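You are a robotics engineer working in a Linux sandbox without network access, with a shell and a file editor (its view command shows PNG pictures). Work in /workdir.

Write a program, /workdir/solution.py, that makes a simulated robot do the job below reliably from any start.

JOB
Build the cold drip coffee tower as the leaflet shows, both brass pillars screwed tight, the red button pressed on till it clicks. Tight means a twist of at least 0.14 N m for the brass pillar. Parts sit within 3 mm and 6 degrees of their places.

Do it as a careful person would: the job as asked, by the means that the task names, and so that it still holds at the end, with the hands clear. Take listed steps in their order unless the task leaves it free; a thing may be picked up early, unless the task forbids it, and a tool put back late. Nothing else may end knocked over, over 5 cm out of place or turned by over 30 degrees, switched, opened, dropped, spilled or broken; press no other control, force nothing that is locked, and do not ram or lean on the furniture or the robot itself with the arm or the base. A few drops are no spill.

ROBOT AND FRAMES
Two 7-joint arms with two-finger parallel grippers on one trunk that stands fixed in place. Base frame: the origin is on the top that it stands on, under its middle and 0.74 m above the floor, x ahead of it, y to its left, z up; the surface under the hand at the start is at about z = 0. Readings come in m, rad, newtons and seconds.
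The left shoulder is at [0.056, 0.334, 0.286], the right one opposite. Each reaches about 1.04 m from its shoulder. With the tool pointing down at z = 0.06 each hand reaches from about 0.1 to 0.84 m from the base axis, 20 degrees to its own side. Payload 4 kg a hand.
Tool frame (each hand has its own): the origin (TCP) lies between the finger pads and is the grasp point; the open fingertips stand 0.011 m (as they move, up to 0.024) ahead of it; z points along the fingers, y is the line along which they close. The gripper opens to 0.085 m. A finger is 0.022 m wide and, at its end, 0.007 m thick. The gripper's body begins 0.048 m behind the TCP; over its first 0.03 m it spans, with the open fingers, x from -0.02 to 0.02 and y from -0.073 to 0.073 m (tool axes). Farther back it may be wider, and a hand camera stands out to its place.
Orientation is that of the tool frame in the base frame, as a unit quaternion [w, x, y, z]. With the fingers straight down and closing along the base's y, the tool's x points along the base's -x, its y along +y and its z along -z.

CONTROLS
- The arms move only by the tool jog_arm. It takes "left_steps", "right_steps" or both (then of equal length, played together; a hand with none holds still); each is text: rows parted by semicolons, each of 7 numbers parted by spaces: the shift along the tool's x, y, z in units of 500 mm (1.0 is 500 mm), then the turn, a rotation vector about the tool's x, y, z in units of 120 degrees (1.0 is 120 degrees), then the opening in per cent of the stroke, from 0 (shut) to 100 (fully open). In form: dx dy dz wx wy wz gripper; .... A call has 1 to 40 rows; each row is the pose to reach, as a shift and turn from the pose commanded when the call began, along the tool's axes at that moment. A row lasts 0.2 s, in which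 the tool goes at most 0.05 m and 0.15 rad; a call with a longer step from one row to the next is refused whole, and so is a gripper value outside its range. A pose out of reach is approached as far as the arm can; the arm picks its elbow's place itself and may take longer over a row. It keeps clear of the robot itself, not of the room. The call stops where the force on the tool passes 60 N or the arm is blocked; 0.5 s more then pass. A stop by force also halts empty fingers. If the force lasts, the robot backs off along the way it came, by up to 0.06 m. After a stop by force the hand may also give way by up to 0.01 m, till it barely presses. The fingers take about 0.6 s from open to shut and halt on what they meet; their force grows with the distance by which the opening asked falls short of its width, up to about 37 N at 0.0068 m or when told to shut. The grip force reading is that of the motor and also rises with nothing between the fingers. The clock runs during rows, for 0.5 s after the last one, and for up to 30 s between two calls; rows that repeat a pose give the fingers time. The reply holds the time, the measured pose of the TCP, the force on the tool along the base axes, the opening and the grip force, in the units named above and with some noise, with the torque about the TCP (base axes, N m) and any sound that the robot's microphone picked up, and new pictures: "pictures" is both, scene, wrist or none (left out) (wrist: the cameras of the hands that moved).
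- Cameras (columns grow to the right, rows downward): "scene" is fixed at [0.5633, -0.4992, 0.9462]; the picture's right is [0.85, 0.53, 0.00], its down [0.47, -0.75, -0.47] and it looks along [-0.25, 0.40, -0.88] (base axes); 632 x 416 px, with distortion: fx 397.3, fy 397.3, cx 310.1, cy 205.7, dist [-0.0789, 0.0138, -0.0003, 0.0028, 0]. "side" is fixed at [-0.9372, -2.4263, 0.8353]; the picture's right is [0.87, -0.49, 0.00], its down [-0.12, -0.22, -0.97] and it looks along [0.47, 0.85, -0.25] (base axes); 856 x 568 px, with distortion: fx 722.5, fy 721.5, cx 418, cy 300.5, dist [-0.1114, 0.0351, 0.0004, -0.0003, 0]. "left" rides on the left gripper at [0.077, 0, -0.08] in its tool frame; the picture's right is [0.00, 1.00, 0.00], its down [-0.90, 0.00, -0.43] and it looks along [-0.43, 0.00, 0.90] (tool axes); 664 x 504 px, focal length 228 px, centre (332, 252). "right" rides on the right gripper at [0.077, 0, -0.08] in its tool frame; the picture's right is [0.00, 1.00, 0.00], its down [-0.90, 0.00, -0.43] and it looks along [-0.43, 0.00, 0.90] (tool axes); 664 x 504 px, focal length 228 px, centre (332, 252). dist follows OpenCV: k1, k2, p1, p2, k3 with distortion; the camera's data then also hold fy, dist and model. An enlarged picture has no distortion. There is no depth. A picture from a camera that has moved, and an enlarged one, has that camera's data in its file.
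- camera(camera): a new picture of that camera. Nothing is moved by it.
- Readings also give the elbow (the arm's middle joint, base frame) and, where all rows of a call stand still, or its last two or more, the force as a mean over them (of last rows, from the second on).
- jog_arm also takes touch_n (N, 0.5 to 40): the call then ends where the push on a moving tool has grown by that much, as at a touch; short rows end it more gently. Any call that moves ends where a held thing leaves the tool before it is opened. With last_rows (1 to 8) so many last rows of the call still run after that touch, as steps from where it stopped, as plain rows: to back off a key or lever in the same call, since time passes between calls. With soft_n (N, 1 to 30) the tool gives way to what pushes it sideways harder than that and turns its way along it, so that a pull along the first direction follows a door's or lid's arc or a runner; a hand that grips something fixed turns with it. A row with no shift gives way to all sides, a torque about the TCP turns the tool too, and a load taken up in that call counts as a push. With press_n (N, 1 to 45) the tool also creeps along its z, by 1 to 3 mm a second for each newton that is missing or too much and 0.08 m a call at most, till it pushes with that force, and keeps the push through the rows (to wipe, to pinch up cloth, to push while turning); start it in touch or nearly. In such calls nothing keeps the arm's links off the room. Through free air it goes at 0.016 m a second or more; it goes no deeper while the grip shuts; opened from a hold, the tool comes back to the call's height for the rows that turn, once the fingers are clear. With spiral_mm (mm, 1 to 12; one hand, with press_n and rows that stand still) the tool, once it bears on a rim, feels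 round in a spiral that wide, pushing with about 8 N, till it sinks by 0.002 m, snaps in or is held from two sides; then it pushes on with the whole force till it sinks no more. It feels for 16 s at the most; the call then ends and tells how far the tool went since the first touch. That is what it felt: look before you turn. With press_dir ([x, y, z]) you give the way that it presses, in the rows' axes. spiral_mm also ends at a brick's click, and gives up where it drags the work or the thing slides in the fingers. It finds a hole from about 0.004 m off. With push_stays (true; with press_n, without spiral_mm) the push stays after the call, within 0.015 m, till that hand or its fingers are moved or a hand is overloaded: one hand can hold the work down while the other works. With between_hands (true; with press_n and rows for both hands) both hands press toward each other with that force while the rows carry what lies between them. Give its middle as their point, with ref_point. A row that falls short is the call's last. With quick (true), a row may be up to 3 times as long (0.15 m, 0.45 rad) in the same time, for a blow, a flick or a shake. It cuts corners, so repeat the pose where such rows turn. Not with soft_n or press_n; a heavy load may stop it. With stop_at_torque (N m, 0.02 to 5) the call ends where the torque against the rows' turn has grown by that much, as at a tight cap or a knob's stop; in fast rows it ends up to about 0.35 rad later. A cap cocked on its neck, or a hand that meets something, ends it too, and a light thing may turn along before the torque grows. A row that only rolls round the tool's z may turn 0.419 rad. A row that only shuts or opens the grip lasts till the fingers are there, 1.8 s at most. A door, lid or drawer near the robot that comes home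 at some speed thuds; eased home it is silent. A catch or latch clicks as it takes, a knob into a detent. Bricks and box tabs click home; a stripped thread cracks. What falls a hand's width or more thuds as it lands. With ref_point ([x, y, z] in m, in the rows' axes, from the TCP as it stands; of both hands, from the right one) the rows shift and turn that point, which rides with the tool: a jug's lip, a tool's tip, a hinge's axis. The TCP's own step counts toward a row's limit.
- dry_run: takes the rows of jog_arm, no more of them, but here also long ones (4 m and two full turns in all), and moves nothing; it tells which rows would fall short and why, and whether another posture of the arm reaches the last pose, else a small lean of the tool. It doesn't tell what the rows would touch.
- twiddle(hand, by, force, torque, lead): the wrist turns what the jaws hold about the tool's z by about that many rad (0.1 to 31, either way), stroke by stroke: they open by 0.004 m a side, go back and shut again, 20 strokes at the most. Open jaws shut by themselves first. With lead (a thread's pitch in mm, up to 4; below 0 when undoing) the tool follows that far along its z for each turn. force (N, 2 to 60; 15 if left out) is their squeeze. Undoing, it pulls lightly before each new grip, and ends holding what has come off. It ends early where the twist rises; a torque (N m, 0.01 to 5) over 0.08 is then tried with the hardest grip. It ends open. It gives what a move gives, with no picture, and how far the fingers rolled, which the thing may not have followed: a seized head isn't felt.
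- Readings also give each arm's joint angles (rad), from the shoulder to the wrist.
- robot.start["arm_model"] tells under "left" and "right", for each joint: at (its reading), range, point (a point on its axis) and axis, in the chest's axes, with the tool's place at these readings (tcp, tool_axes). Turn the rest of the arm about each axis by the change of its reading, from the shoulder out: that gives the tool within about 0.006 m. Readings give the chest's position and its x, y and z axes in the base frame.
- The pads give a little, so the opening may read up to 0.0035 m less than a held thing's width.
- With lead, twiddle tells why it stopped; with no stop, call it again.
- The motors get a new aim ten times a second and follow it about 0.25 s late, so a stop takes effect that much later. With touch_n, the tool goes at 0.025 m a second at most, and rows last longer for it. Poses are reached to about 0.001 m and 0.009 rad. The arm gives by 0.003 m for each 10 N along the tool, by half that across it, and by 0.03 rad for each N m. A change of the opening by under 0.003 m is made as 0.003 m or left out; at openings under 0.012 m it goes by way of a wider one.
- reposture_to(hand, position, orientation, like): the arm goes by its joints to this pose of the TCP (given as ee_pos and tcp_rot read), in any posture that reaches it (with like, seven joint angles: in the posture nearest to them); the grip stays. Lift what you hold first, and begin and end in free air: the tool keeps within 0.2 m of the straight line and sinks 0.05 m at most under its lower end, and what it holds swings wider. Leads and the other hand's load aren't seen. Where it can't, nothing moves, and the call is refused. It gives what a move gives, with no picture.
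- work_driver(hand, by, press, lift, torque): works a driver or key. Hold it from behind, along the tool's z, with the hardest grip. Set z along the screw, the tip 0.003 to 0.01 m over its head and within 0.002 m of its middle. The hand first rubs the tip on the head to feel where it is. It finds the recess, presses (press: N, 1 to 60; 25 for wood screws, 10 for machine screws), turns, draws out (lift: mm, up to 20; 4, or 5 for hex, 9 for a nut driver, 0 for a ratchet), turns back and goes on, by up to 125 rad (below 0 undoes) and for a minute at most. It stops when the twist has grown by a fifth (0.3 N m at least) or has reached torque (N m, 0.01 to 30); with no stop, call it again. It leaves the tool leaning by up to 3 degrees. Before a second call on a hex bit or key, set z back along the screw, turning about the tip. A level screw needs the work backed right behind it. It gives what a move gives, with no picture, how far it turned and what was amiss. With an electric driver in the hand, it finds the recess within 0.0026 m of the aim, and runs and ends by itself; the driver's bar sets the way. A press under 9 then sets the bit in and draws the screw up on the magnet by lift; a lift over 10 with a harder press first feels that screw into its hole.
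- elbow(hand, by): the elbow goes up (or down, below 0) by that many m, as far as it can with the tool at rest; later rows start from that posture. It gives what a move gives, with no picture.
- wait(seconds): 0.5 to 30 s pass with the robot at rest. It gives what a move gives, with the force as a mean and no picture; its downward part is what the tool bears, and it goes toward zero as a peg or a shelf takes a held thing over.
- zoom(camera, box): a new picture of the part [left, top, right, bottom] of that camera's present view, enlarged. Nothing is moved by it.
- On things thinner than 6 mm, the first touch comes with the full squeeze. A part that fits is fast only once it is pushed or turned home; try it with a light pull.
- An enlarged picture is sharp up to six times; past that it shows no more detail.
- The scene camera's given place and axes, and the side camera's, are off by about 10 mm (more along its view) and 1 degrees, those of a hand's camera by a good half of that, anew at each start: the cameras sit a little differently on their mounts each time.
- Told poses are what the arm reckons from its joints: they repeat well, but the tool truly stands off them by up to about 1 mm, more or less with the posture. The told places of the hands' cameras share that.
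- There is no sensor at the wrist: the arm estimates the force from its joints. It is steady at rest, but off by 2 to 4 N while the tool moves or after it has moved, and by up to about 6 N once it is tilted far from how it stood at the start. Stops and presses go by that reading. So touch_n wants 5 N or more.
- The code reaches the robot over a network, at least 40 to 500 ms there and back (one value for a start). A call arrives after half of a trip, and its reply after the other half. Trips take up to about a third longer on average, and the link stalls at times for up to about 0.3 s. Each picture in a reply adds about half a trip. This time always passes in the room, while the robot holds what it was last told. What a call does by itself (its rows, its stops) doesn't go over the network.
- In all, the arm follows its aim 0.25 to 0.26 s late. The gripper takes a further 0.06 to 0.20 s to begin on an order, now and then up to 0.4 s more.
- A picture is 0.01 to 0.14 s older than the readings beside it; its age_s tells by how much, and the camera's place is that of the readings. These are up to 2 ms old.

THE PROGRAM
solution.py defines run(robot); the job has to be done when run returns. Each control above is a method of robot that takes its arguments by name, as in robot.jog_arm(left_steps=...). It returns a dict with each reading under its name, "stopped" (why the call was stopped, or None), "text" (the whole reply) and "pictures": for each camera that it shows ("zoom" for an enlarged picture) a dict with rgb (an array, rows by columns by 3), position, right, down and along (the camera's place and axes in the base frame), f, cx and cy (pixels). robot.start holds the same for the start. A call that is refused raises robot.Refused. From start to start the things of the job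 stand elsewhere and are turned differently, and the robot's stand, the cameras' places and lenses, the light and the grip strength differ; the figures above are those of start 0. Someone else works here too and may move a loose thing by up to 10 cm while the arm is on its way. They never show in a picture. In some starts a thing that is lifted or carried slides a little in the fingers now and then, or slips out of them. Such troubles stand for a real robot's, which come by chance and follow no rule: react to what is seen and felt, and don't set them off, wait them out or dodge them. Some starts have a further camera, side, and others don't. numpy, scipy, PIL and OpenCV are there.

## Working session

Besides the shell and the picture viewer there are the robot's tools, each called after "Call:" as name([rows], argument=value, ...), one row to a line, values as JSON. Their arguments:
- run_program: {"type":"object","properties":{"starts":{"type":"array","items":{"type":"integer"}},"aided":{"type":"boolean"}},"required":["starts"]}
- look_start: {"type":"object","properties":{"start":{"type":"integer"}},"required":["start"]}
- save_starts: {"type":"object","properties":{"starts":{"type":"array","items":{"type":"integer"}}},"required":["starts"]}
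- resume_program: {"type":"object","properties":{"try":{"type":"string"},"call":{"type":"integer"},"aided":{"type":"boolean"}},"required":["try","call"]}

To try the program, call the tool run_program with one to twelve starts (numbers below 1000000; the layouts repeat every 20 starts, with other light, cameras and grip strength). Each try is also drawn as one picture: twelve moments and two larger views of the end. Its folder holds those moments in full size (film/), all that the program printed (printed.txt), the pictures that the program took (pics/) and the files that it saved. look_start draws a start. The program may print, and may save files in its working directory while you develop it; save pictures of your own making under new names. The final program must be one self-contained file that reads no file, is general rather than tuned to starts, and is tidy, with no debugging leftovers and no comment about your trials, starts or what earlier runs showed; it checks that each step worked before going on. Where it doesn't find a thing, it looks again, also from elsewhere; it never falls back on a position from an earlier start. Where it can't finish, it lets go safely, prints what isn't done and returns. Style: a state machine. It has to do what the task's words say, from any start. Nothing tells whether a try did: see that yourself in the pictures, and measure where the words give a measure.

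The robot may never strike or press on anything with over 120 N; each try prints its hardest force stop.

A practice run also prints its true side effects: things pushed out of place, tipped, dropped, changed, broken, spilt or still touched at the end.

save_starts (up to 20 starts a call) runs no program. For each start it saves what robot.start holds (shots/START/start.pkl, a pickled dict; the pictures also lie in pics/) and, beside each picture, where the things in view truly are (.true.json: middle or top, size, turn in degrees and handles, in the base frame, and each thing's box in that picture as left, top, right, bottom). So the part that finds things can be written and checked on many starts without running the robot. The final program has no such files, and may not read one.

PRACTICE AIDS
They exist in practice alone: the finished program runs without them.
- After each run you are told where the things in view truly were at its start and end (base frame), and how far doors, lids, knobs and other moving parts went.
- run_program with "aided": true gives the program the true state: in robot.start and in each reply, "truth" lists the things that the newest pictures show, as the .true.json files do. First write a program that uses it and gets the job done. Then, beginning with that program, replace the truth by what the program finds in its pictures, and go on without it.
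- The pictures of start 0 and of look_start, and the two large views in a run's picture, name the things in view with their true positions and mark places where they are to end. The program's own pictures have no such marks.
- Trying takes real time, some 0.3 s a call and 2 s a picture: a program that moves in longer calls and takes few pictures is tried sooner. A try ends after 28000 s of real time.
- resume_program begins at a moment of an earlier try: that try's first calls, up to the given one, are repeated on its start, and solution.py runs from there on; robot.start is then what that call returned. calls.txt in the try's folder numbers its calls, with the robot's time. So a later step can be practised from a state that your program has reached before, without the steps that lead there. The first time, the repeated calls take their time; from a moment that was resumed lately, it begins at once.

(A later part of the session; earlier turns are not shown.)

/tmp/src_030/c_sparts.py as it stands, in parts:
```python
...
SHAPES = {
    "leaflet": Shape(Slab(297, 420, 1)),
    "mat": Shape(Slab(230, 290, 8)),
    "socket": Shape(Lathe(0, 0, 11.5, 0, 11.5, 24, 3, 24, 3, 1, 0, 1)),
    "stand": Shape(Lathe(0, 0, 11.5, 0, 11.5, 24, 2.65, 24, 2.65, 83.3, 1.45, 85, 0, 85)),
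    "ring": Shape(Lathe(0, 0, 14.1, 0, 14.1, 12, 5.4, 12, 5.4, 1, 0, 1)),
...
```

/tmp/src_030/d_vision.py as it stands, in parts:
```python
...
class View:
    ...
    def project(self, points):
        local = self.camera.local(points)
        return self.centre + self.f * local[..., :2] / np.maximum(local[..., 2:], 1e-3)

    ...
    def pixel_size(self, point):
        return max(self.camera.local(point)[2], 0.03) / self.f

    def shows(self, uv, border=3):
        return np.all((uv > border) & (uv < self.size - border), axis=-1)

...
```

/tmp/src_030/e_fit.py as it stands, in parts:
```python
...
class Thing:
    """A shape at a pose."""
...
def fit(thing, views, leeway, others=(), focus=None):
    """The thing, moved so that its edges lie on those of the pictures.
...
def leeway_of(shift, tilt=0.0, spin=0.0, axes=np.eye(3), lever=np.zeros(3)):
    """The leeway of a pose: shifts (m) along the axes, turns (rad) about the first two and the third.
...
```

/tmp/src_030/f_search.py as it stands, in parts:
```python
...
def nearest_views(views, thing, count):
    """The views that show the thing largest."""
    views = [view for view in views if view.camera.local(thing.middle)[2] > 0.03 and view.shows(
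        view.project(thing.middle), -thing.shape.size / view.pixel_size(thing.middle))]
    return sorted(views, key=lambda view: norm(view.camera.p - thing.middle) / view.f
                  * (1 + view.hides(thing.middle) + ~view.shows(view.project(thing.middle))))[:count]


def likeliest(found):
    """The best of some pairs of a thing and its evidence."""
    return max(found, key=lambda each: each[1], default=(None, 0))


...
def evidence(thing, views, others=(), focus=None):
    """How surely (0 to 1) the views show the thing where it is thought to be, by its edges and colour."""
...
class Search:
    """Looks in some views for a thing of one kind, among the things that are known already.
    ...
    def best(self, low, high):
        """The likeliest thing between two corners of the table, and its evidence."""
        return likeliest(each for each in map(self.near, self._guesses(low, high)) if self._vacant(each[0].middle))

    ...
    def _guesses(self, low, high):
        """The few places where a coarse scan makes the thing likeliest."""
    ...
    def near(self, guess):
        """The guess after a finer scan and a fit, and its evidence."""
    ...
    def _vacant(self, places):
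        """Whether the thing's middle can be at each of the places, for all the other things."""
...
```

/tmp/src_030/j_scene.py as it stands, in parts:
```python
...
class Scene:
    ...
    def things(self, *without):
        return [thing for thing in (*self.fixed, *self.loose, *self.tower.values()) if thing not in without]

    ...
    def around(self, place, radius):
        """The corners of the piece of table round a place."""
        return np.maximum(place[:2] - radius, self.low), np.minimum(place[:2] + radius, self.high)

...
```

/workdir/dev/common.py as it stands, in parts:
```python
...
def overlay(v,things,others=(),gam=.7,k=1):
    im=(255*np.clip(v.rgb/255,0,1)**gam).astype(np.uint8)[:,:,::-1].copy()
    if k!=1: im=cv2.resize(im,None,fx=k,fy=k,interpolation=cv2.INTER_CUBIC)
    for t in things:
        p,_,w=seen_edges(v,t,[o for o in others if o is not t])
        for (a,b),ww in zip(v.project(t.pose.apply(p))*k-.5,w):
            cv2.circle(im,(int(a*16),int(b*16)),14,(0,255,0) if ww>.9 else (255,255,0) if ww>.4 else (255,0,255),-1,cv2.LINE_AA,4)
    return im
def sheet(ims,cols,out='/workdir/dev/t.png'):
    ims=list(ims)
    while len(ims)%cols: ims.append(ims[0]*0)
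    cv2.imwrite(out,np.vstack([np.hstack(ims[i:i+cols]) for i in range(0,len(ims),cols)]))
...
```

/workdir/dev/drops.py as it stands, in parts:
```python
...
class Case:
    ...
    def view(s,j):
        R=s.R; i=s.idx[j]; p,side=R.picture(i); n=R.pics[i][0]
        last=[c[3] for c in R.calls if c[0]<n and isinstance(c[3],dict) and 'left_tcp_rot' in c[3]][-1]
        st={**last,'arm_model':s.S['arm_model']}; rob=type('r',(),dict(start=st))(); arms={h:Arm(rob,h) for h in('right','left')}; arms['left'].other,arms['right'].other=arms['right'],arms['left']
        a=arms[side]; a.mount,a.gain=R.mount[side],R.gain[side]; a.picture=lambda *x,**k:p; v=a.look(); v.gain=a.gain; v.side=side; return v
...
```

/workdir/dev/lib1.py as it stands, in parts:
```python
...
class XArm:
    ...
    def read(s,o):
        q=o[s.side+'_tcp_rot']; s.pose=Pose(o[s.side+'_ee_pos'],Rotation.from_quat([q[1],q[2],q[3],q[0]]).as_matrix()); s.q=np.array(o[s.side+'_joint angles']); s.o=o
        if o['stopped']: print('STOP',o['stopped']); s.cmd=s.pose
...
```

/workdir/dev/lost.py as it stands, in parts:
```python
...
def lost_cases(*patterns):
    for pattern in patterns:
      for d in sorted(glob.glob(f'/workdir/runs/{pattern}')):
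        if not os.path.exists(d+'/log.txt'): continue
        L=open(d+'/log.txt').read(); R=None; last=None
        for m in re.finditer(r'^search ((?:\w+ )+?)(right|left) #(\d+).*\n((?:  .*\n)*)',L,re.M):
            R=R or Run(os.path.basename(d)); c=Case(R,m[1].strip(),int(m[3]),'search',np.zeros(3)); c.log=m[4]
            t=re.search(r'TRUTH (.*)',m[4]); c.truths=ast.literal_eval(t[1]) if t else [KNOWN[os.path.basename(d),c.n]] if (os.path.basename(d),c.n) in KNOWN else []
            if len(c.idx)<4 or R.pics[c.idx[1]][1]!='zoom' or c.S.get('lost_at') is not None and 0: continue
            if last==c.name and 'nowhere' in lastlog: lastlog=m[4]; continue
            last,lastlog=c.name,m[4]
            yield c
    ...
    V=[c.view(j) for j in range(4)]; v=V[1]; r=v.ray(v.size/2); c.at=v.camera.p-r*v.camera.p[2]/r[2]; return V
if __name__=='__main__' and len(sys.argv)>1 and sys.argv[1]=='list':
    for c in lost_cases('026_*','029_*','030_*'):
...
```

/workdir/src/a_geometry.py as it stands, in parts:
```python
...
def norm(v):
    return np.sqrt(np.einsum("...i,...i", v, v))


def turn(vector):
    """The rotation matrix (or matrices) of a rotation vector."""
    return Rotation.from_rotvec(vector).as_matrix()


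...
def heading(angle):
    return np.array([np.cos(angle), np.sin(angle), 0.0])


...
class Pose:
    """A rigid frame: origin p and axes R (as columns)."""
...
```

```bash
cd /workdir && sed -i "s/^            R=R or Run(os.path.basename(d)); c=Case/            R=R or Run(os.path.basename(d)); c=Case/; s/if len(c.idx)<4 or R.pics\[c.idx\[1\]\]\[1\]!='zoom' or c.S.get('lost_at') is not None and 0: continue/if len(c.idx)<4: continue/" dev/lost.py && python3 - <<'E'
import re
s=open('/workdir/dev/lost.py').read()
s=s.replace("r'^search ((?:\\w+ )+?)(right|left) #(\\d+).*\\n((?:  .*\\n)*)'","r'^search ((?:\\w+ )+?)(right|left) #(\\d+).*\\n((?:  .*\\n)*)'")
open('/workdir/dev/lost.py','w').write(s)
E
python3 dev/lost.py list; grep -c TRUTH runs/026_*/log.txt; python3 - <<'E'
exec(open('/workdir/dev/lost.py').read())
for c in list(lost_cases('026_start81'))[:3]: print(c.n,c.name,c.truths,[c.R.pics[i][:2] for i in c.idx[:6]])
E
```

```text
/026_start81 298 chamber [((-149, -46, 25), 98, -1.0)] | s0.04 s0.00 s0.00 s0.11 !
/026_start81 614 rod [((351, -409, 11), 90, 12.0)] | s0.32 nrod[ s0.31 nrod[
/026_start81 644 tank [((265, -361, 37), 90, 134.0)] | s0.31 ntank[ s0.01 s0.46 ntank[ s0.09 !
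/026_start82 339 chamber [((240, 147, 24), 98, -159.0)] | s0.39 nchamber[252.3
/026_start83 100 carafe [((197, -6, 28), 90, -28.0)] | s0.29 ncarafe[325.1 s0.26 ncarafe[175. s0.22 ncarafe[434.8 s0.27 ncarafe[208.3 s0.09 s0.56 ncarafe[ s0.31 ncarafe[197.3 s0.26 ncarafe[530.8 !
/026_start83 637 seat [((239, -60, 18), 36, 127.0)] | s0.45 nseat[230.8
/026_start83 682 rod [((351, -173, 11), 90, -162.0)] | s0.40 nrod[
/026_start84 330 second pillar [((186, 191, 11), 87, -153.0)] | s0.60 npillar[204.9
/026_start85 254 second pillar [((454, 202, 17), 90, -18.0)] | s0.44 npillar[462.4
/026_start85 440 chamber [((348, 1, 25), 98, 83.0)] | s0.16 nchamber[338.2 s0.09 s0.31 nchamber[359.1 s0.08 !
/026_start85 707 seat [((365, 157, 18), 36, 110.0)] | s0.44 nseat[373.8
/026_start85 756 rod [((376, -369, 9), 99, -25.0)] | s0.60 nrod[
/026_start86 136 collar [((282, 240, 21), 164, -99.0)] | s0.68
/026_start86 153 collar [((283, 238, 21), 164, -101.0)] | s0.72
/026_start87 133 collar [((442, -254, 67), 0, -12.0)] | s0.00 s0.00 !
/026_start89 90 carafe [((124, 115, 28), 90, -162.0)] | s0.32 ncarafe[122.7 s0.29 ncarafe[448.5 s0.16 ncarafe[369.5 s0.22 ncarafe[346.7 s0.14 s0.33 ncarafe[117.9 s0.23 ncarafe[287.7 s0.23 ncarafe[544.3 !
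/026_start89 333 second pillar [((419, 295, 17), 90, 61.0)] | s0.42 npillar[460.7
029_start101 328 first finial [((283, -95, 9), 90)] | s0.64
029_start112 573 button [] | s0.00 s0.00 s0.00 s0.00 s0.00 !
030_start109 232 filter [((286, -28, 12), 106)] | s0.24 nfilter[297.4 s0.16 nfilter[462.7 s0.08 s0.20 nfilter[296.2 s0.05 s0.25 nfilter[353.8 s0.00 s0.16 nfilter[ s0.14 !
030_start114 438 tank [((151, -138, 29), 90)] | s0.63
runs/026_start81/log.txt:19
runs/026_start82/log.txt:23
runs/026_start83/log.txt:24
runs/026_start84/log.txt:10
runs/026_start85/log.txt:22
runs/026_start86/log.txt:12
runs/026_start87/log.txt:5
runs/026_start89/log.txt:6
runs/026_start90/log.txt:19
47 coaster [((223, -58, 23), 8, -136.0)] [(48, 'zoom'), (49, 'camera'), (50, 'zoom'), (51, 'camera'), (52, 'camera'), (55, 'camera')]
94 carafe [((367, -404, 36), 0, 98.0)] [(95, 'zoom'), (96, 'camera'), (97, 'zoom'), (98, 'camera'), (99, 'zoom'), (100, 'zoom')]
141 collar [((359, -163, 15), 0, 116.0)] [(142, 'zoom'), (143, 'camera'), (144, 'zoom'), (145, 'camera'), (146, 'zoom'), (148, 'camera')]
```

```bash
cd /workdir && cat >> dev/lost.py <<'E'
def lying():
    for c in lost_cases('026_*','029_*','030_*'):
        t=[t for t in c.truths if 20<t[1] and t[0][0]>0]
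        if t: c.t=np.array(t[0][0])/1000; c.tilt=t[0][1]; yield c
def first_views(c,n=6):
    """the pictures of the look round, and the later ones"""
    out=[]
    for j in range(min(n,len(c.idx))):
        if c.R.pics[c.idx[j]][2]['camera'] in('left','right'): out.append(c.view(j))
    return out
E
cat > /tmp/a.py <<'E'
exec(open('/workdir/dev/lost.py').read())
ims=[]
for c in lying():
    V=first_views(c,7); print(c.R.d[-3:],c.name,c.t,c.tilt,[(round(v.f),bool(v.shows(v.project(c.t)))) for v in V])
    th=Thing(c.kind,Pose(c.t-SHAPES[c.kind].middle)); v=nearest_views(V,th,1)[0]; u=v.project(c.t); r=int(1.4*th.shape.size/v.pixel_size(c.t))
    im=cv2.getRectSubPix(overlay(v,[]),(2*r,2*r),tuple(map(float,u))); im=cv2.resize(im,(330,330),interpolation=cv2.INTER_CUBIC); cv2.putText(im,c.R.d[-3:]+c.kind+f' {r}',(4,16),0,.6,(0,0,255),2); ims.append(im)
sheet(ims,6)
E
python3 /tmp/a.py
```

```text
t81 rod [ 0.351 -0.409  0.011] 90 [(600, True), (228, True), (484, True), (228, True), (1339, True), (1009, False), (1010, True)]
t81 tank [ 0.265 -0.361  0.037] 90 [(602, True), (228, True), (485, True), (228, True), (1364, True), (1022, True), (228, True)]
t82 chamber [0.24  0.147 0.024] 98 [(627, False), (228, True), (506, True), (228, True), (820, True), (1364, True), (228, True)]
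t83 carafe [ 0.197 -0.006  0.028] 90 [(751, False), (228, False), (228, False), (228, True), (605, False), (1094, False), (785, True)]
t83 seat [ 0.239 -0.06   0.018] 36 [(623, True), (228, True), (502, True), (228, True), (1086, True), (1347, True), (228, True)]
t83 rod [ 0.351 -0.173  0.011] 90 [(640, True), (228, True), (516, True), (228, True), (1239, True), (867, True), (228, True)]
t84 second pillar [0.186 0.191 0.011] 87 [(626, True), (228, True), (876, True), (228, True), (505, True), (982, True), (228, True)]
t85 second pillar [0.454 0.202 0.017] 90 [(744, True), (228, True), (930, True), (228, True), (600, True), (977, True), (228, True)]
t85 chamber [0.348 0.001 0.025] 98 [(731, True), (228, True), (589, True), (228, True), (1032, True), (1307, True), (228, True)]
t85 seat [0.365 0.157 0.018] 36 [(806, True), (228, True), (649, True), (228, True), (925, True), (1364, True), (228, True)]
t85 rod [ 0.376 -0.369  0.009] 99 [(727, True), (228, True), (586, True), (228, True), (1365, True), (1036, True), (228, True)]
t86 collar [0.282 0.24  0.021] 164 [(688, True), (228, True), (555, True), (228, True), (761, True), (228, True), (1364, True)]
t86 collar [0.283 0.238 0.021] 164 [(637, True), (228, True), (990, True), (228, True), (513, True), (228, True), (1364, True)]
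t89 carafe [0.124 0.115 0.028] 90 [(708, False), (228, True), (571, False), (228, True), (759, False), (1213, True), (1213, False)]
t89 second pillar [0.419 0.295 0.017] 90 [(688, True), (228, True), (1025, True), (228, True), (554, True), (1178, True)]
101 first finial [ 0.283 -0.095  0.009] 90 [(228, True), (527, True), (228, True), (529, True)]
109 filter [ 0.286 -0.028  0.012] 106 [(228, True), (512, True), (228, True), (514, True), (1324, True), (1364, False), (1292, True)]
114 tank [ 0.151 -0.138  0.029] 90 [(228, True), (502, True), (228, True), (502, True), (228, True), (1038, True), (959, True)]
```

View /workdir/dev/t.png

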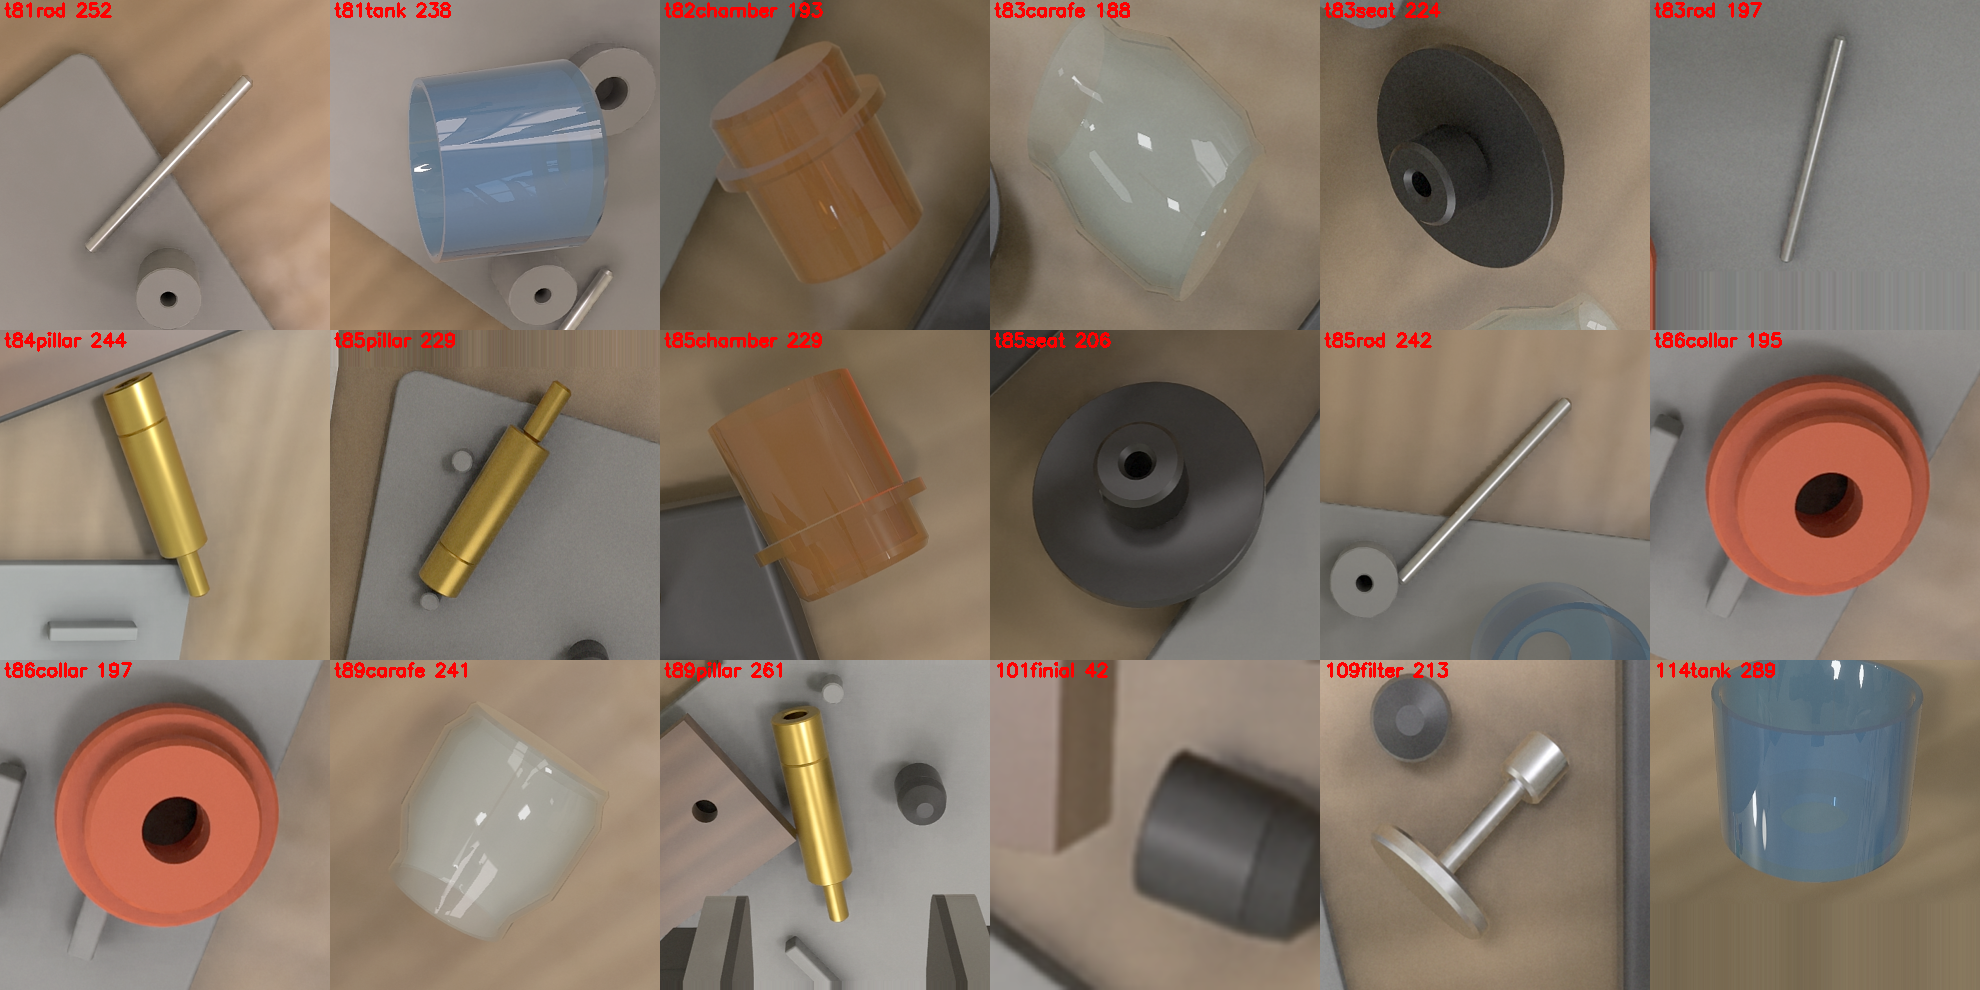

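```bash
cd /workdir && cat > dev/lostb.py <<'E'
exec(open('/workdir/dev/lost.py').read())
_merit=merit; last=[0]
def parts(t,views,others):
    global merit
    def m(*a): last[0]=a; return _merit(*a)
    merit=m; evidence(t,views,others); merit=_merit; return 'e%.2f c%.2f s%.2f'%last[0]
ims=[]; half=int(sys.argv[1])
for k,c in enumerate(lying()):
    if k%2!=half: continue
    V=first_views(c,7); old=c.R.d[-6:-3]=='tar'; first=V[:4] if not old else V[:5] if V[4].f<700 else V[:4]; others=c.scene.things()
    t0=time.time(); S=Search(c.kind,first,others,True); lo,hi=c.scene.around(c.t+[.02,.03,0],.2)
    print(c.R.d[-3:],c.name,c.t,c.tilt,len(first))
    for g in S._guesses(lo,hi):
        t,e=S.near(g); d=norm(t.middle-c.t); print('   %s %.2f d%3.0f tilt %3.0f %s %s'%('T' if d<.008 else 'f' if d>.03 else '?',e,d*1000,np.degrees(t.pose.tilt),parts(t,nearest_views(first,t,4),others),'' if S._vacant(t.middle) else 'taken'))
        if d<.03 and S._vacant(t.middle):
            close=nearest_views(V,t,1); t,e=Search(c.kind,close+first,others,True).near(t); print('      close %.2f d%3.0f tilt %3.0f %s; alone %s'%(e,norm(t.middle-c.t)*1000,np.degrees(t.pose.tilt),parts(t,nearest_views(close+first,t,4),others),parts(t,close,others)))
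    print('   %.0fs'%(time.time()-t0),flush=True)
E
(OMP_NUM_THREADS=1 python3 dev/lostb.py 0 > /tmp/l0.txt 2>&1 & OMP_NUM_THREADS=1 python3 dev/lostb.py 1 > /tmp/l1.txt 2>&1; wait); cat /tmp/l0.txt /tmp/l1.txt
```

```text
t81 rod [ 0.351 -0.409  0.011] 90 4
   f 0.34 d282 tilt  96 e0.37 c0.79 s1.00 
   f 0.33 d233 tilt  90 e0.36 c0.78 s1.00 
   f 0.33 d242 tilt  91 e0.36 c0.77 s1.00 
   f 0.30 d258 tilt  90 e0.33 c0.79 s1.00 
   18s
t82 chamber [0.24  0.147 0.024] 98 4
   f 0.13 d253 tilt  66 e0.30 c0.17 s0.59 
   f 0.13 d260 tilt  67 e0.31 c0.15 s0.55 
   f 0.12 d255 tilt   1 e0.25 c0.13 s0.64 
   1s
t83 seat [ 0.239 -0.06   0.018] 36 4
   T 0.46 d  3 tilt  36 e0.63 c0.36 s1.00 
      close 0.50 d  3 tilt  36 e0.66 c0.39 s1.00; alone e0.71 c0.47 s1.00
   f 0.16 d148 tilt  37 e0.25 c0.33 s0.87 taken
   f 0.07 d132 tilt 144 e0.12 c0.45 s1.00 
   f 0.04 d 67 tilt 142 e0.13 c0.17 s1.00 
   9s
t84 second pillar [0.186 0.191 0.011] 87 5
   ? 0.57 d 21 tilt  91 e0.60 c0.74 s0.73 
      close 0.59 d 21 tilt  92 e0.62 c0.71 s0.73; alone e0.63 c0.69 s0.73
   T 0.62 d  0 tilt  89 e0.65 c0.76 s1.00 
      close 0.65 d  0 tilt  88 e0.68 c0.69 s1.00; alone e0.68 c0.66 s1.00
   T 0.61 d  4 tilt  89 e0.64 c0.77 s1.00 
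      close 0.65 d  0 tilt  88 e0.68 c0.69 s1.00; alone e0.68 c0.66 s1.00
   ? 0.26 d 23 tilt  91 e0.33 c0.47 s0.73 
      close 0.58 d 20 tilt  90 e0.61 c0.68 s0.75; alone e0.62 c0.66 s0.75
   18s
t85 chamber [0.348 0.001 0.025] 98 4
   ? 0.16 d  9 tilt 100 e0.20 c0.55 s1.00 
      close 0.20 d  8 tilt 102 e0.24 c0.56 s1.00; alone e0.23 c0.55 s1.00
   ? 0.17 d  9 tilt 100 e0.21 c0.55 s1.00 
      close 0.22 d  8 tilt 101 e0.26 c0.57 s1.00; alone e0.26 c0.57 s1.00
   ? 0.06 d 17 tilt  99 e0.10 c0.47 s1.00 
      close 0.27 d  3 tilt 100 e0.30 c0.80 s1.00; alone e0.26 c0.81 s1.00
   ? 0.11 d 12 tilt  98 e0.14 c0.59 s1.00 
      close 0.08 d 13 tilt  98 e0.11 c0.59 s1.00; alone e0.09 c0.61 s1.00
   14s
t85 rod [ 0.376 -0.369  0.009] 99 4
   f 0.39 d292 tilt  91 e0.42 c0.68 s0.83 
   f 0.28 d177 tilt  90 e0.31 c0.68 s1.00 
   f 0.29 d 50 tilt  91 e0.32 c0.93 s0.75 
   f 0.43 d 67 tilt   0 e0.43 c0.71 s0.80 
   22s
t86 collar [0.283 0.238 0.021] 164 5
   0s
t89 second pillar [0.419 0.295 0.017] 90 5
   f 0.27 d 45 tilt   4 e0.30 c0.49 s0.82 
   f 0.21 d120 tilt   3 e0.31 c0.27 s1.00 
   f 0.12 d148 tilt  91 e0.60 c0.04 s0.50 taken
   f 0.13 d164 tilt  89 e0.23 c0.28 s1.00 
   14s
109 filter [ 0.286 -0.028  0.012] 106 4
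   f 0.16 d241 tilt 177 e0.29 c0.82 s0.63 
   f 0.27 d285 tilt 102 e0.30 c0.92 s1.00 
   T 0.25 d  2 tilt 106 e0.34 c0.39 s1.00 
      close 0.27 d  2 tilt 106 e0.38 c0.38 s1.00; alone e0.48 c0.34 s1.00
   f 0.15 d255 tilt 107 e0.18 c0.87 s0.62 
   6s
t81 tank [ 0.265 -0.361  0.037] 90 4
   T 0.35 d  1 tilt  90 e0.42 c0.48 s1.00 
      close 0.50 d  2 tilt  91 e0.59 c0.49 s0.97; alone e0.66 c0.47 s0.97
   ? 0.12 d 19 tilt  30 e0.21 c0.28 s1.00 
      close 0.35 d  3 tilt  90 e0.42 c0.49 s0.97; alone e0.41 c0.47 s0.97
   T 0.33 d  1 tilt  90 e0.41 c0.47 s1.00 
      close 0.50 d  2 tilt  91 e0.59 c0.49 s0.98; alone e0.66 c0.47 s0.98
   f 0.05 d 44 tilt  91 e0.11 c0.27 s1.00 
   9s
t83 carafe [ 0.197 -0.006  0.028] 90 5
   T 0.27 d  6 tilt  29 e0.30 c0.75 s1.00 
      close 0.26 d  2 tilt  89 e0.29 c0.80 s1.00; alone e0.31 c0.83 s1.00
   f 0.31 d215 tilt  92 e0.34 c0.57 s1.00 
   f 0.30 d130 tilt  92 e0.33 c0.66 s1.00 
   f 0.31 d203 tilt  26 e0.46 c0.33 s1.00 taken
   7s
t83 rod [ 0.351 -0.173  0.011] 90 4
   f 0.28 d108 tilt   1 e0.28 c0.83 s0.93 
   f 0.31 d 58 tilt   1 e0.31 c0.86 s0.89 taken
   f 0.43 d 39 tilt   2 e0.43 c0.87 s1.00 
   f 0.43 d 39 tilt   2 e0.43 c0.87 s1.00 
   17s
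t85 second pillar [0.454 0.202 0.017] 90 5
   T 0.54 d  2 tilt  88 e0.57 c0.79 s1.00 
      close 0.41 d 35 tilt   1 e0.41 c0.75 s1.00; alone e0.43 c0.74 s1.00
   f 0.44 d 38 tilt   1 e0.44 c0.72 s1.00 
   f 0.44 d 38 tilt   1 e0.44 c0.72 s1.00 
   f 0.33 d 39 tilt   3 e0.33 c0.83 s1.00 
   17s
t85 seat [0.365 0.157 0.018] 36 4
   T 0.53 d  2 tilt  36 e0.56 c0.74 s0.98 
      close 0.65 d  2 tilt  36 e0.68 c0.79 s1.00; alone e0.69 c0.73 s1.00
   T 0.50 d  2 tilt  32 e0.53 c0.76 s1.00 
      close 0.65 d  2 tilt  36 e0.68 c0.81 s1.00; alone e0.69 c0.73 s1.00
   f 0.14 d106 tilt  33 e0.20 c0.43 s1.00 
   f 0.13 d 90 tilt  35 e0.22 c0.32 s1.00 
   12s
t86 collar [0.282 0.24  0.021] 164 4
   T 0.65 d  3 tilt  16 e0.68 c0.64 s1.00 
      close 0.61 d  1 tilt  19 e0.64 c0.67 s1.00; alone e0.43 c0.63 s1.00
   T 0.65 d  3 tilt  16 e0.68 c0.64 s1.00 
      close 0.61 d  1 tilt  19 e0.64 c0.67 s1.00; alone e0.43 c0.63 s1.00
   T 0.64 d  4 tilt  24 e0.67 c0.68 s1.00 
      close 0.62 d  0 tilt  19 e0.65 c0.68 s1.00; alone e0.47 c0.65 s1.00
   T 0.56 d  5 tilt  16 e0.59 c0.64 s1.00 
      close 0.61 d  1 tilt  17 e0.64 c0.67 s1.00; alone e0.44 c0.63 s1.00
   8s
t89 carafe [0.124 0.115 0.028] 90 4
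   T 0.33 d  1 tilt  89 e0.36 c0.73 s1.00 
      close 0.35 d  1 tilt  90 e0.38 c0.73 s1.00; alone e0.39 c0.70 s1.00
   f 0.15 d208 tilt  90 e0.18 c0.59 s1.00 
   T 0.33 d  1 tilt  89 e0.36 c0.73 s1.00 
      close 0.35 d  1 tilt  90 e0.38 c0.74 s1.00; alone e0.39 c0.71 s1.00
   f 0.18 d191 tilt  15 e0.25 c0.46 s1.00 
   13s
101 first finial [ 0.283 -0.095  0.009] 90 4
   f 0.25 d163 tilt  90 e0.50 c0.19 s0.60 
   f 0.25 d153 tilt  90 e0.36 c0.36 s0.57 
   f 0.19 d135 tilt  91 e0.28 c0.37 s0.60 
   f 0.15 d146 tilt  92 e0.25 c0.29 s0.55 
   3s
114 tank [ 0.151 -0.138  0.029] 90 4
   ? 0.62 d 23 tilt  90 e0.67 c0.57 s1.00 
      close 0.64 d 24 tilt  90 e0.67 c0.65 s1.00; alone e0.63 c0.65 s1.00
   f 0.16 d 70 tilt  90 e0.26 c0.31 s0.98 
   ? 0.22 d 29 tilt  90 e0.27 c0.51 s1.00 
      close 0.64 d 24 tilt  90 e0.67 c0.65 s1.00; alone e0.63 c0.66 s1.00
   f 0.04 d 56 tilt  91 e0.17 c0.10 s1.00 
   8s
```

```bash
cd /workdir && cat > dev/lostb.py <<'E'
exec(open('/workdir/dev/lost.py').read())
_merit=merit; last=[0]
def parts(t,views,others):
    global merit
    def m(*a): last[0]=a; return _merit(*a)
    merit=m; evidence(t,views,others); merit=_merit; return 'e%.2f c%.2f s%.2f'%last[0]
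def crop(t,V,others,text):
    v=nearest_views(V,t,1)[0]; u=v.project(t.middle); r=int(1.4*t.shape.size/v.pixel_size(t.middle)); k=max(1,round(110/r))
    im=cv2.resize(cv2.getRectSubPix(overlay(v,[t],others,k=k),(2*r*k,2*r*k),tuple(map(float,u*k))),(240,240),interpolation=cv2.INTER_AREA); cv2.putText(im,text,(4,16),0,.5,(0,0,255),2); return im
def setup(c):
    V=first_views(c,7); old=c.R.d[-6:-3]=='tar'; first=V[:4] if not old else V[:5] if V[4].f<700 else V[:4]
    if c.R.d[-3:]=='114': c.t=np.array([.134,-.123,.029])
    others=[o for o in c.scene.things() if not(o in c.scene.loose and c.kind in(o.kind,) and (norm(o.middle-c.t)<.06 or o is c.scene.loose[-1]))]
    return V,first,others
if __name__=='__main__' and len(sys.argv)>1:
  ims=[]; half=int(sys.argv[1])
  for k,c in enumerate(c for c in lying() if len(sys.argv)<3 or c.kind in sys.argv[2:]):
    if k%2!=half: continue
    V,first,others=setup(c)
    t0=time.time(); S=Search(c.kind,first,others,True); lo,hi=c.scene.around(c.t+[.02,.03,0],.2)
    out=f'{c.R.d[-3:]} {c.kind} {c.tilt}:'; row=[]
    for g in S._guesses(lo,hi):
        t,e=S.near(g); d=norm(t.middle-c.t)
        if not S._vacant(t.middle): continue
        tag='T' if d<.008 and abs(np.degrees(t.pose.tilt)-c.tilt)<12 else 'f' if d>.03 else '?'
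        out+='  %s%.2f[%s]'%(tag,e,parts(t,nearest_views(first,t,4),others)[:11]); row.append(crop(t,first,others,f'{c.R.d[-3:]} {tag} {e:.2f}'))
        if d<.03 and 'close' not in out[-60:]:
            close=nearest_views(V,t,1); t,e=Search(c.kind,close+first,others,True).near(t); out+=' close(%.2f d%.0f t%.0f)'%(e,norm(t.middle-c.t)*1000,np.degrees(t.pose.tilt))
    print(out,'%.0fs'%(time.time()-t0),flush=True); ims+=(row+[np.zeros((240,240,3),np.uint8)]*4)[:4]
  sheet(ims,8,f'/tmp/l{half}.png')
E
cat > dev/lostb.sh <<'E'
cd /workdir; (OMP_NUM_THREADS=1 python3 dev/lostb.py 0 "$@" > /tmp/l0.txt 2>&1 & OMP_NUM_THREADS=1 python3 dev/lostb.py 1 "$@" > /tmp/l1.txt 2>&1; wait); cat /tmp/l0.txt /tmp/l1.txt | sort -k2
python3 -c "
import cv2,numpy as np; cv2.imwrite('/workdir/dev/t.png',np.vstack([cv2.imread(f'/tmp/l{i}.png') for i in (0,1)]))"
E
bash dev/lostb.sh rod carafe chamber filter pillar tank
```

```text
t83 carafe 90:  ?0.27[e0.30 c0.75] close(0.26 d2 t89)  f0.31[e0.34 c0.57]  f0.30[e0.33 c0.66] 8s
t89 carafe 90:  T0.33[e0.36 c0.73] close(0.35 d1 t90)  f0.15[e0.18 c0.59]  T0.33[e0.36 c0.73]  f0.18[e0.25 c0.46] 13s
t85 chamber 98:  ?0.16[e0.20 c0.55] close(0.20 d8 t102)  ?0.17[e0.21 c0.55]  ?0.06[e0.10 c0.47]  ?0.11[e0.14 c0.59] close(0.08 d13 t98) 11s
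t82 chamber 98:  T0.43[e0.46 c0.79] close(0.46 d3 t99)  ?0.14[e0.17 c0.73]  ?0.14[e0.17 c0.73]  f0.13[e0.30 c0.17] 8s
109 filter 106:  f0.16[e0.29 c0.82]  f0.27[e0.30 c0.92]  T0.25[e0.34 c0.39] close(0.27 d2 t106)  f0.15[e0.18 c0.87] 7s
t84 pillar 87:  ?0.57[e0.60 c0.74] close(0.59 d21 t92)  T0.62[e0.65 c0.76]  T0.61[e0.64 c0.77]  ?0.26[e0.33 c0.47] close(0.58 d20 t90) 17s
t85 pillar 90:  T0.54[e0.57 c0.79] close(0.41 d35 t1)  f0.44[e0.44 c0.72]  f0.44[e0.44 c0.72]  f0.33[e0.33 c0.83] 18s
t89 pillar 90:  T0.61[e0.64 c0.63] close(0.46 d4 t90)  f0.24[e0.31 c0.36]  ?0.39[e0.42 c0.65]  T0.32[e0.35 c0.61] close(0.62 d3 t90) 16s
t81 rod 90:  T0.26[e0.29 c0.70] close(0.41 d2 t93)  f0.34[e0.37 c0.79]  f0.33[e0.36 c0.78]  f0.33[e0.36 c0.77] 20s
t83 rod 90:  f0.28[e0.28 c0.83]  f0.41[e0.41 c0.86]  f0.43[e0.43 c0.87]  f0.40[e0.40 c0.91] 18s
t85 rod 99:  T0.60[e0.63 c0.75] close(0.59 d6 t87)  f0.39[e0.42 c0.68]  f0.28[e0.31 c0.68]  f0.43[e0.43 c0.71] 21s
t81 tank 90:  T0.35[e0.42 c0.48] close(0.50 d2 t91)  ?0.12[e0.21 c0.28]  T0.33[e0.41 c0.47]  f0.05[e0.11 c0.27] 7s
114 tank 90:  T0.62[e0.67 c0.57] close(0.64 d1 t90)  f0.03[e0.16 c0.10]  f0.07[e0.15 c0.26]  ?0.13[e0.17 c0.39] close(0.64 d1 t90) 7s
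```

View /workdir/dev/t.png

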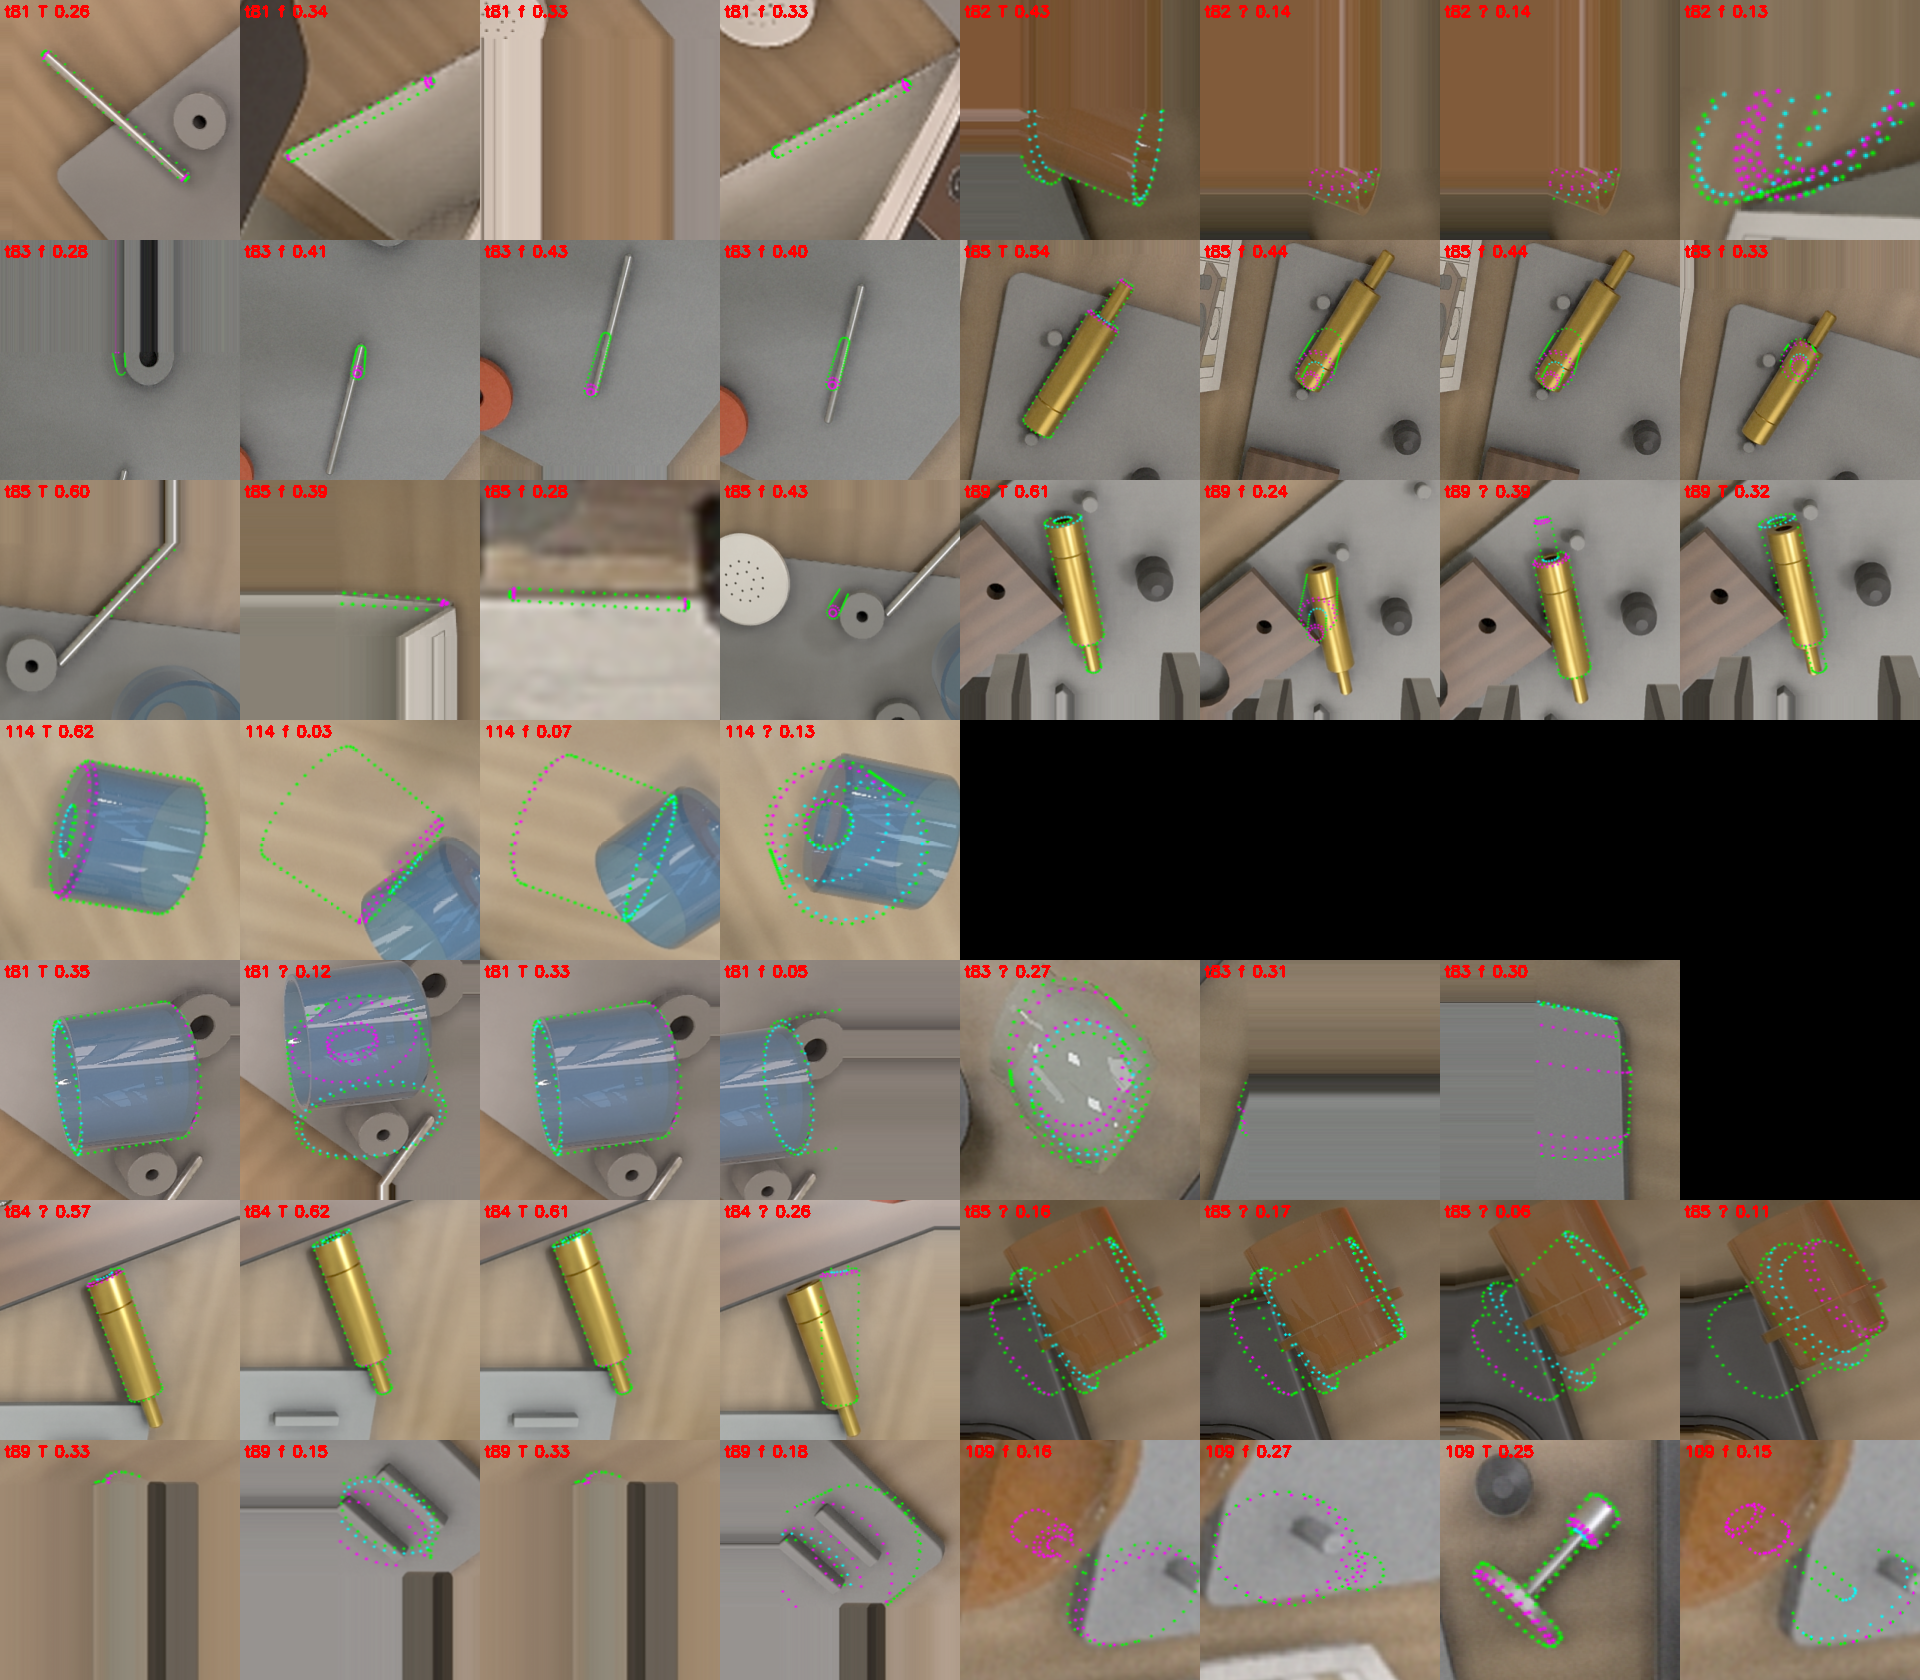

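```bash
cd /workdir && cat > /tmp/b.py <<'E'
exec(open('/workdir/dev/lostb.py').read().split("if __name__")[0])
out={}; ims=[]; half=int(sys.argv[1])
for k,c in enumerate(lying()):
    if k%2!=half: continue
    V,first,others=setup(c)
    S=Search(c.kind,first,others,True); lo,hi=c.scene.around(c.t+[.02,.03,0],.2)
    cands=[S.near(g)[0] for g in S._guesses(lo,hi)]; cands=[t for t in cands if S._vacant(t.middle)]
    th=Thing(c.kind,Pose(c.t-SHAPES[c.kind].middle)); vs=nearest_views(V,th,3); best=[]
    for a in np.radians(np.arange(0,360,10)):
        R=turn(heading(a)*np.radians(c.tilt)); t=Thing(c.kind,Pose(c.t-R@th.shape.middle,R)); t=fit(t,vs,leeway_of([.0015,.0015,.001],.05),others); best.append((t,evidence(t,vs,others)-norm(t.middle-c.t)*20))
    t=likeliest(best)[0]; out[k]=[(x.pose.p,x.pose.R) for x in [t]+cands]; ims.append(crop(t,V,others,c.R.d[-3:]))
pickle.dump(out,open(f'/tmp/cands{half}.pkl','wb')); sheet(ims,9,f'/tmp/l{half}.png')
E
(OMP_NUM_THREADS=1 python3 /tmp/b.py 0 & OMP_NUM_THREADS=1 python3 /tmp/b.py 1; wait); python3 -c "
import cv2,numpy as np; cv2.imwrite('/workdir/dev/t.png',np.vstack([cv2.imread(f'/tmp/l{i}.png') for i in (0,1)]))"
```

```text
(no output)
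```

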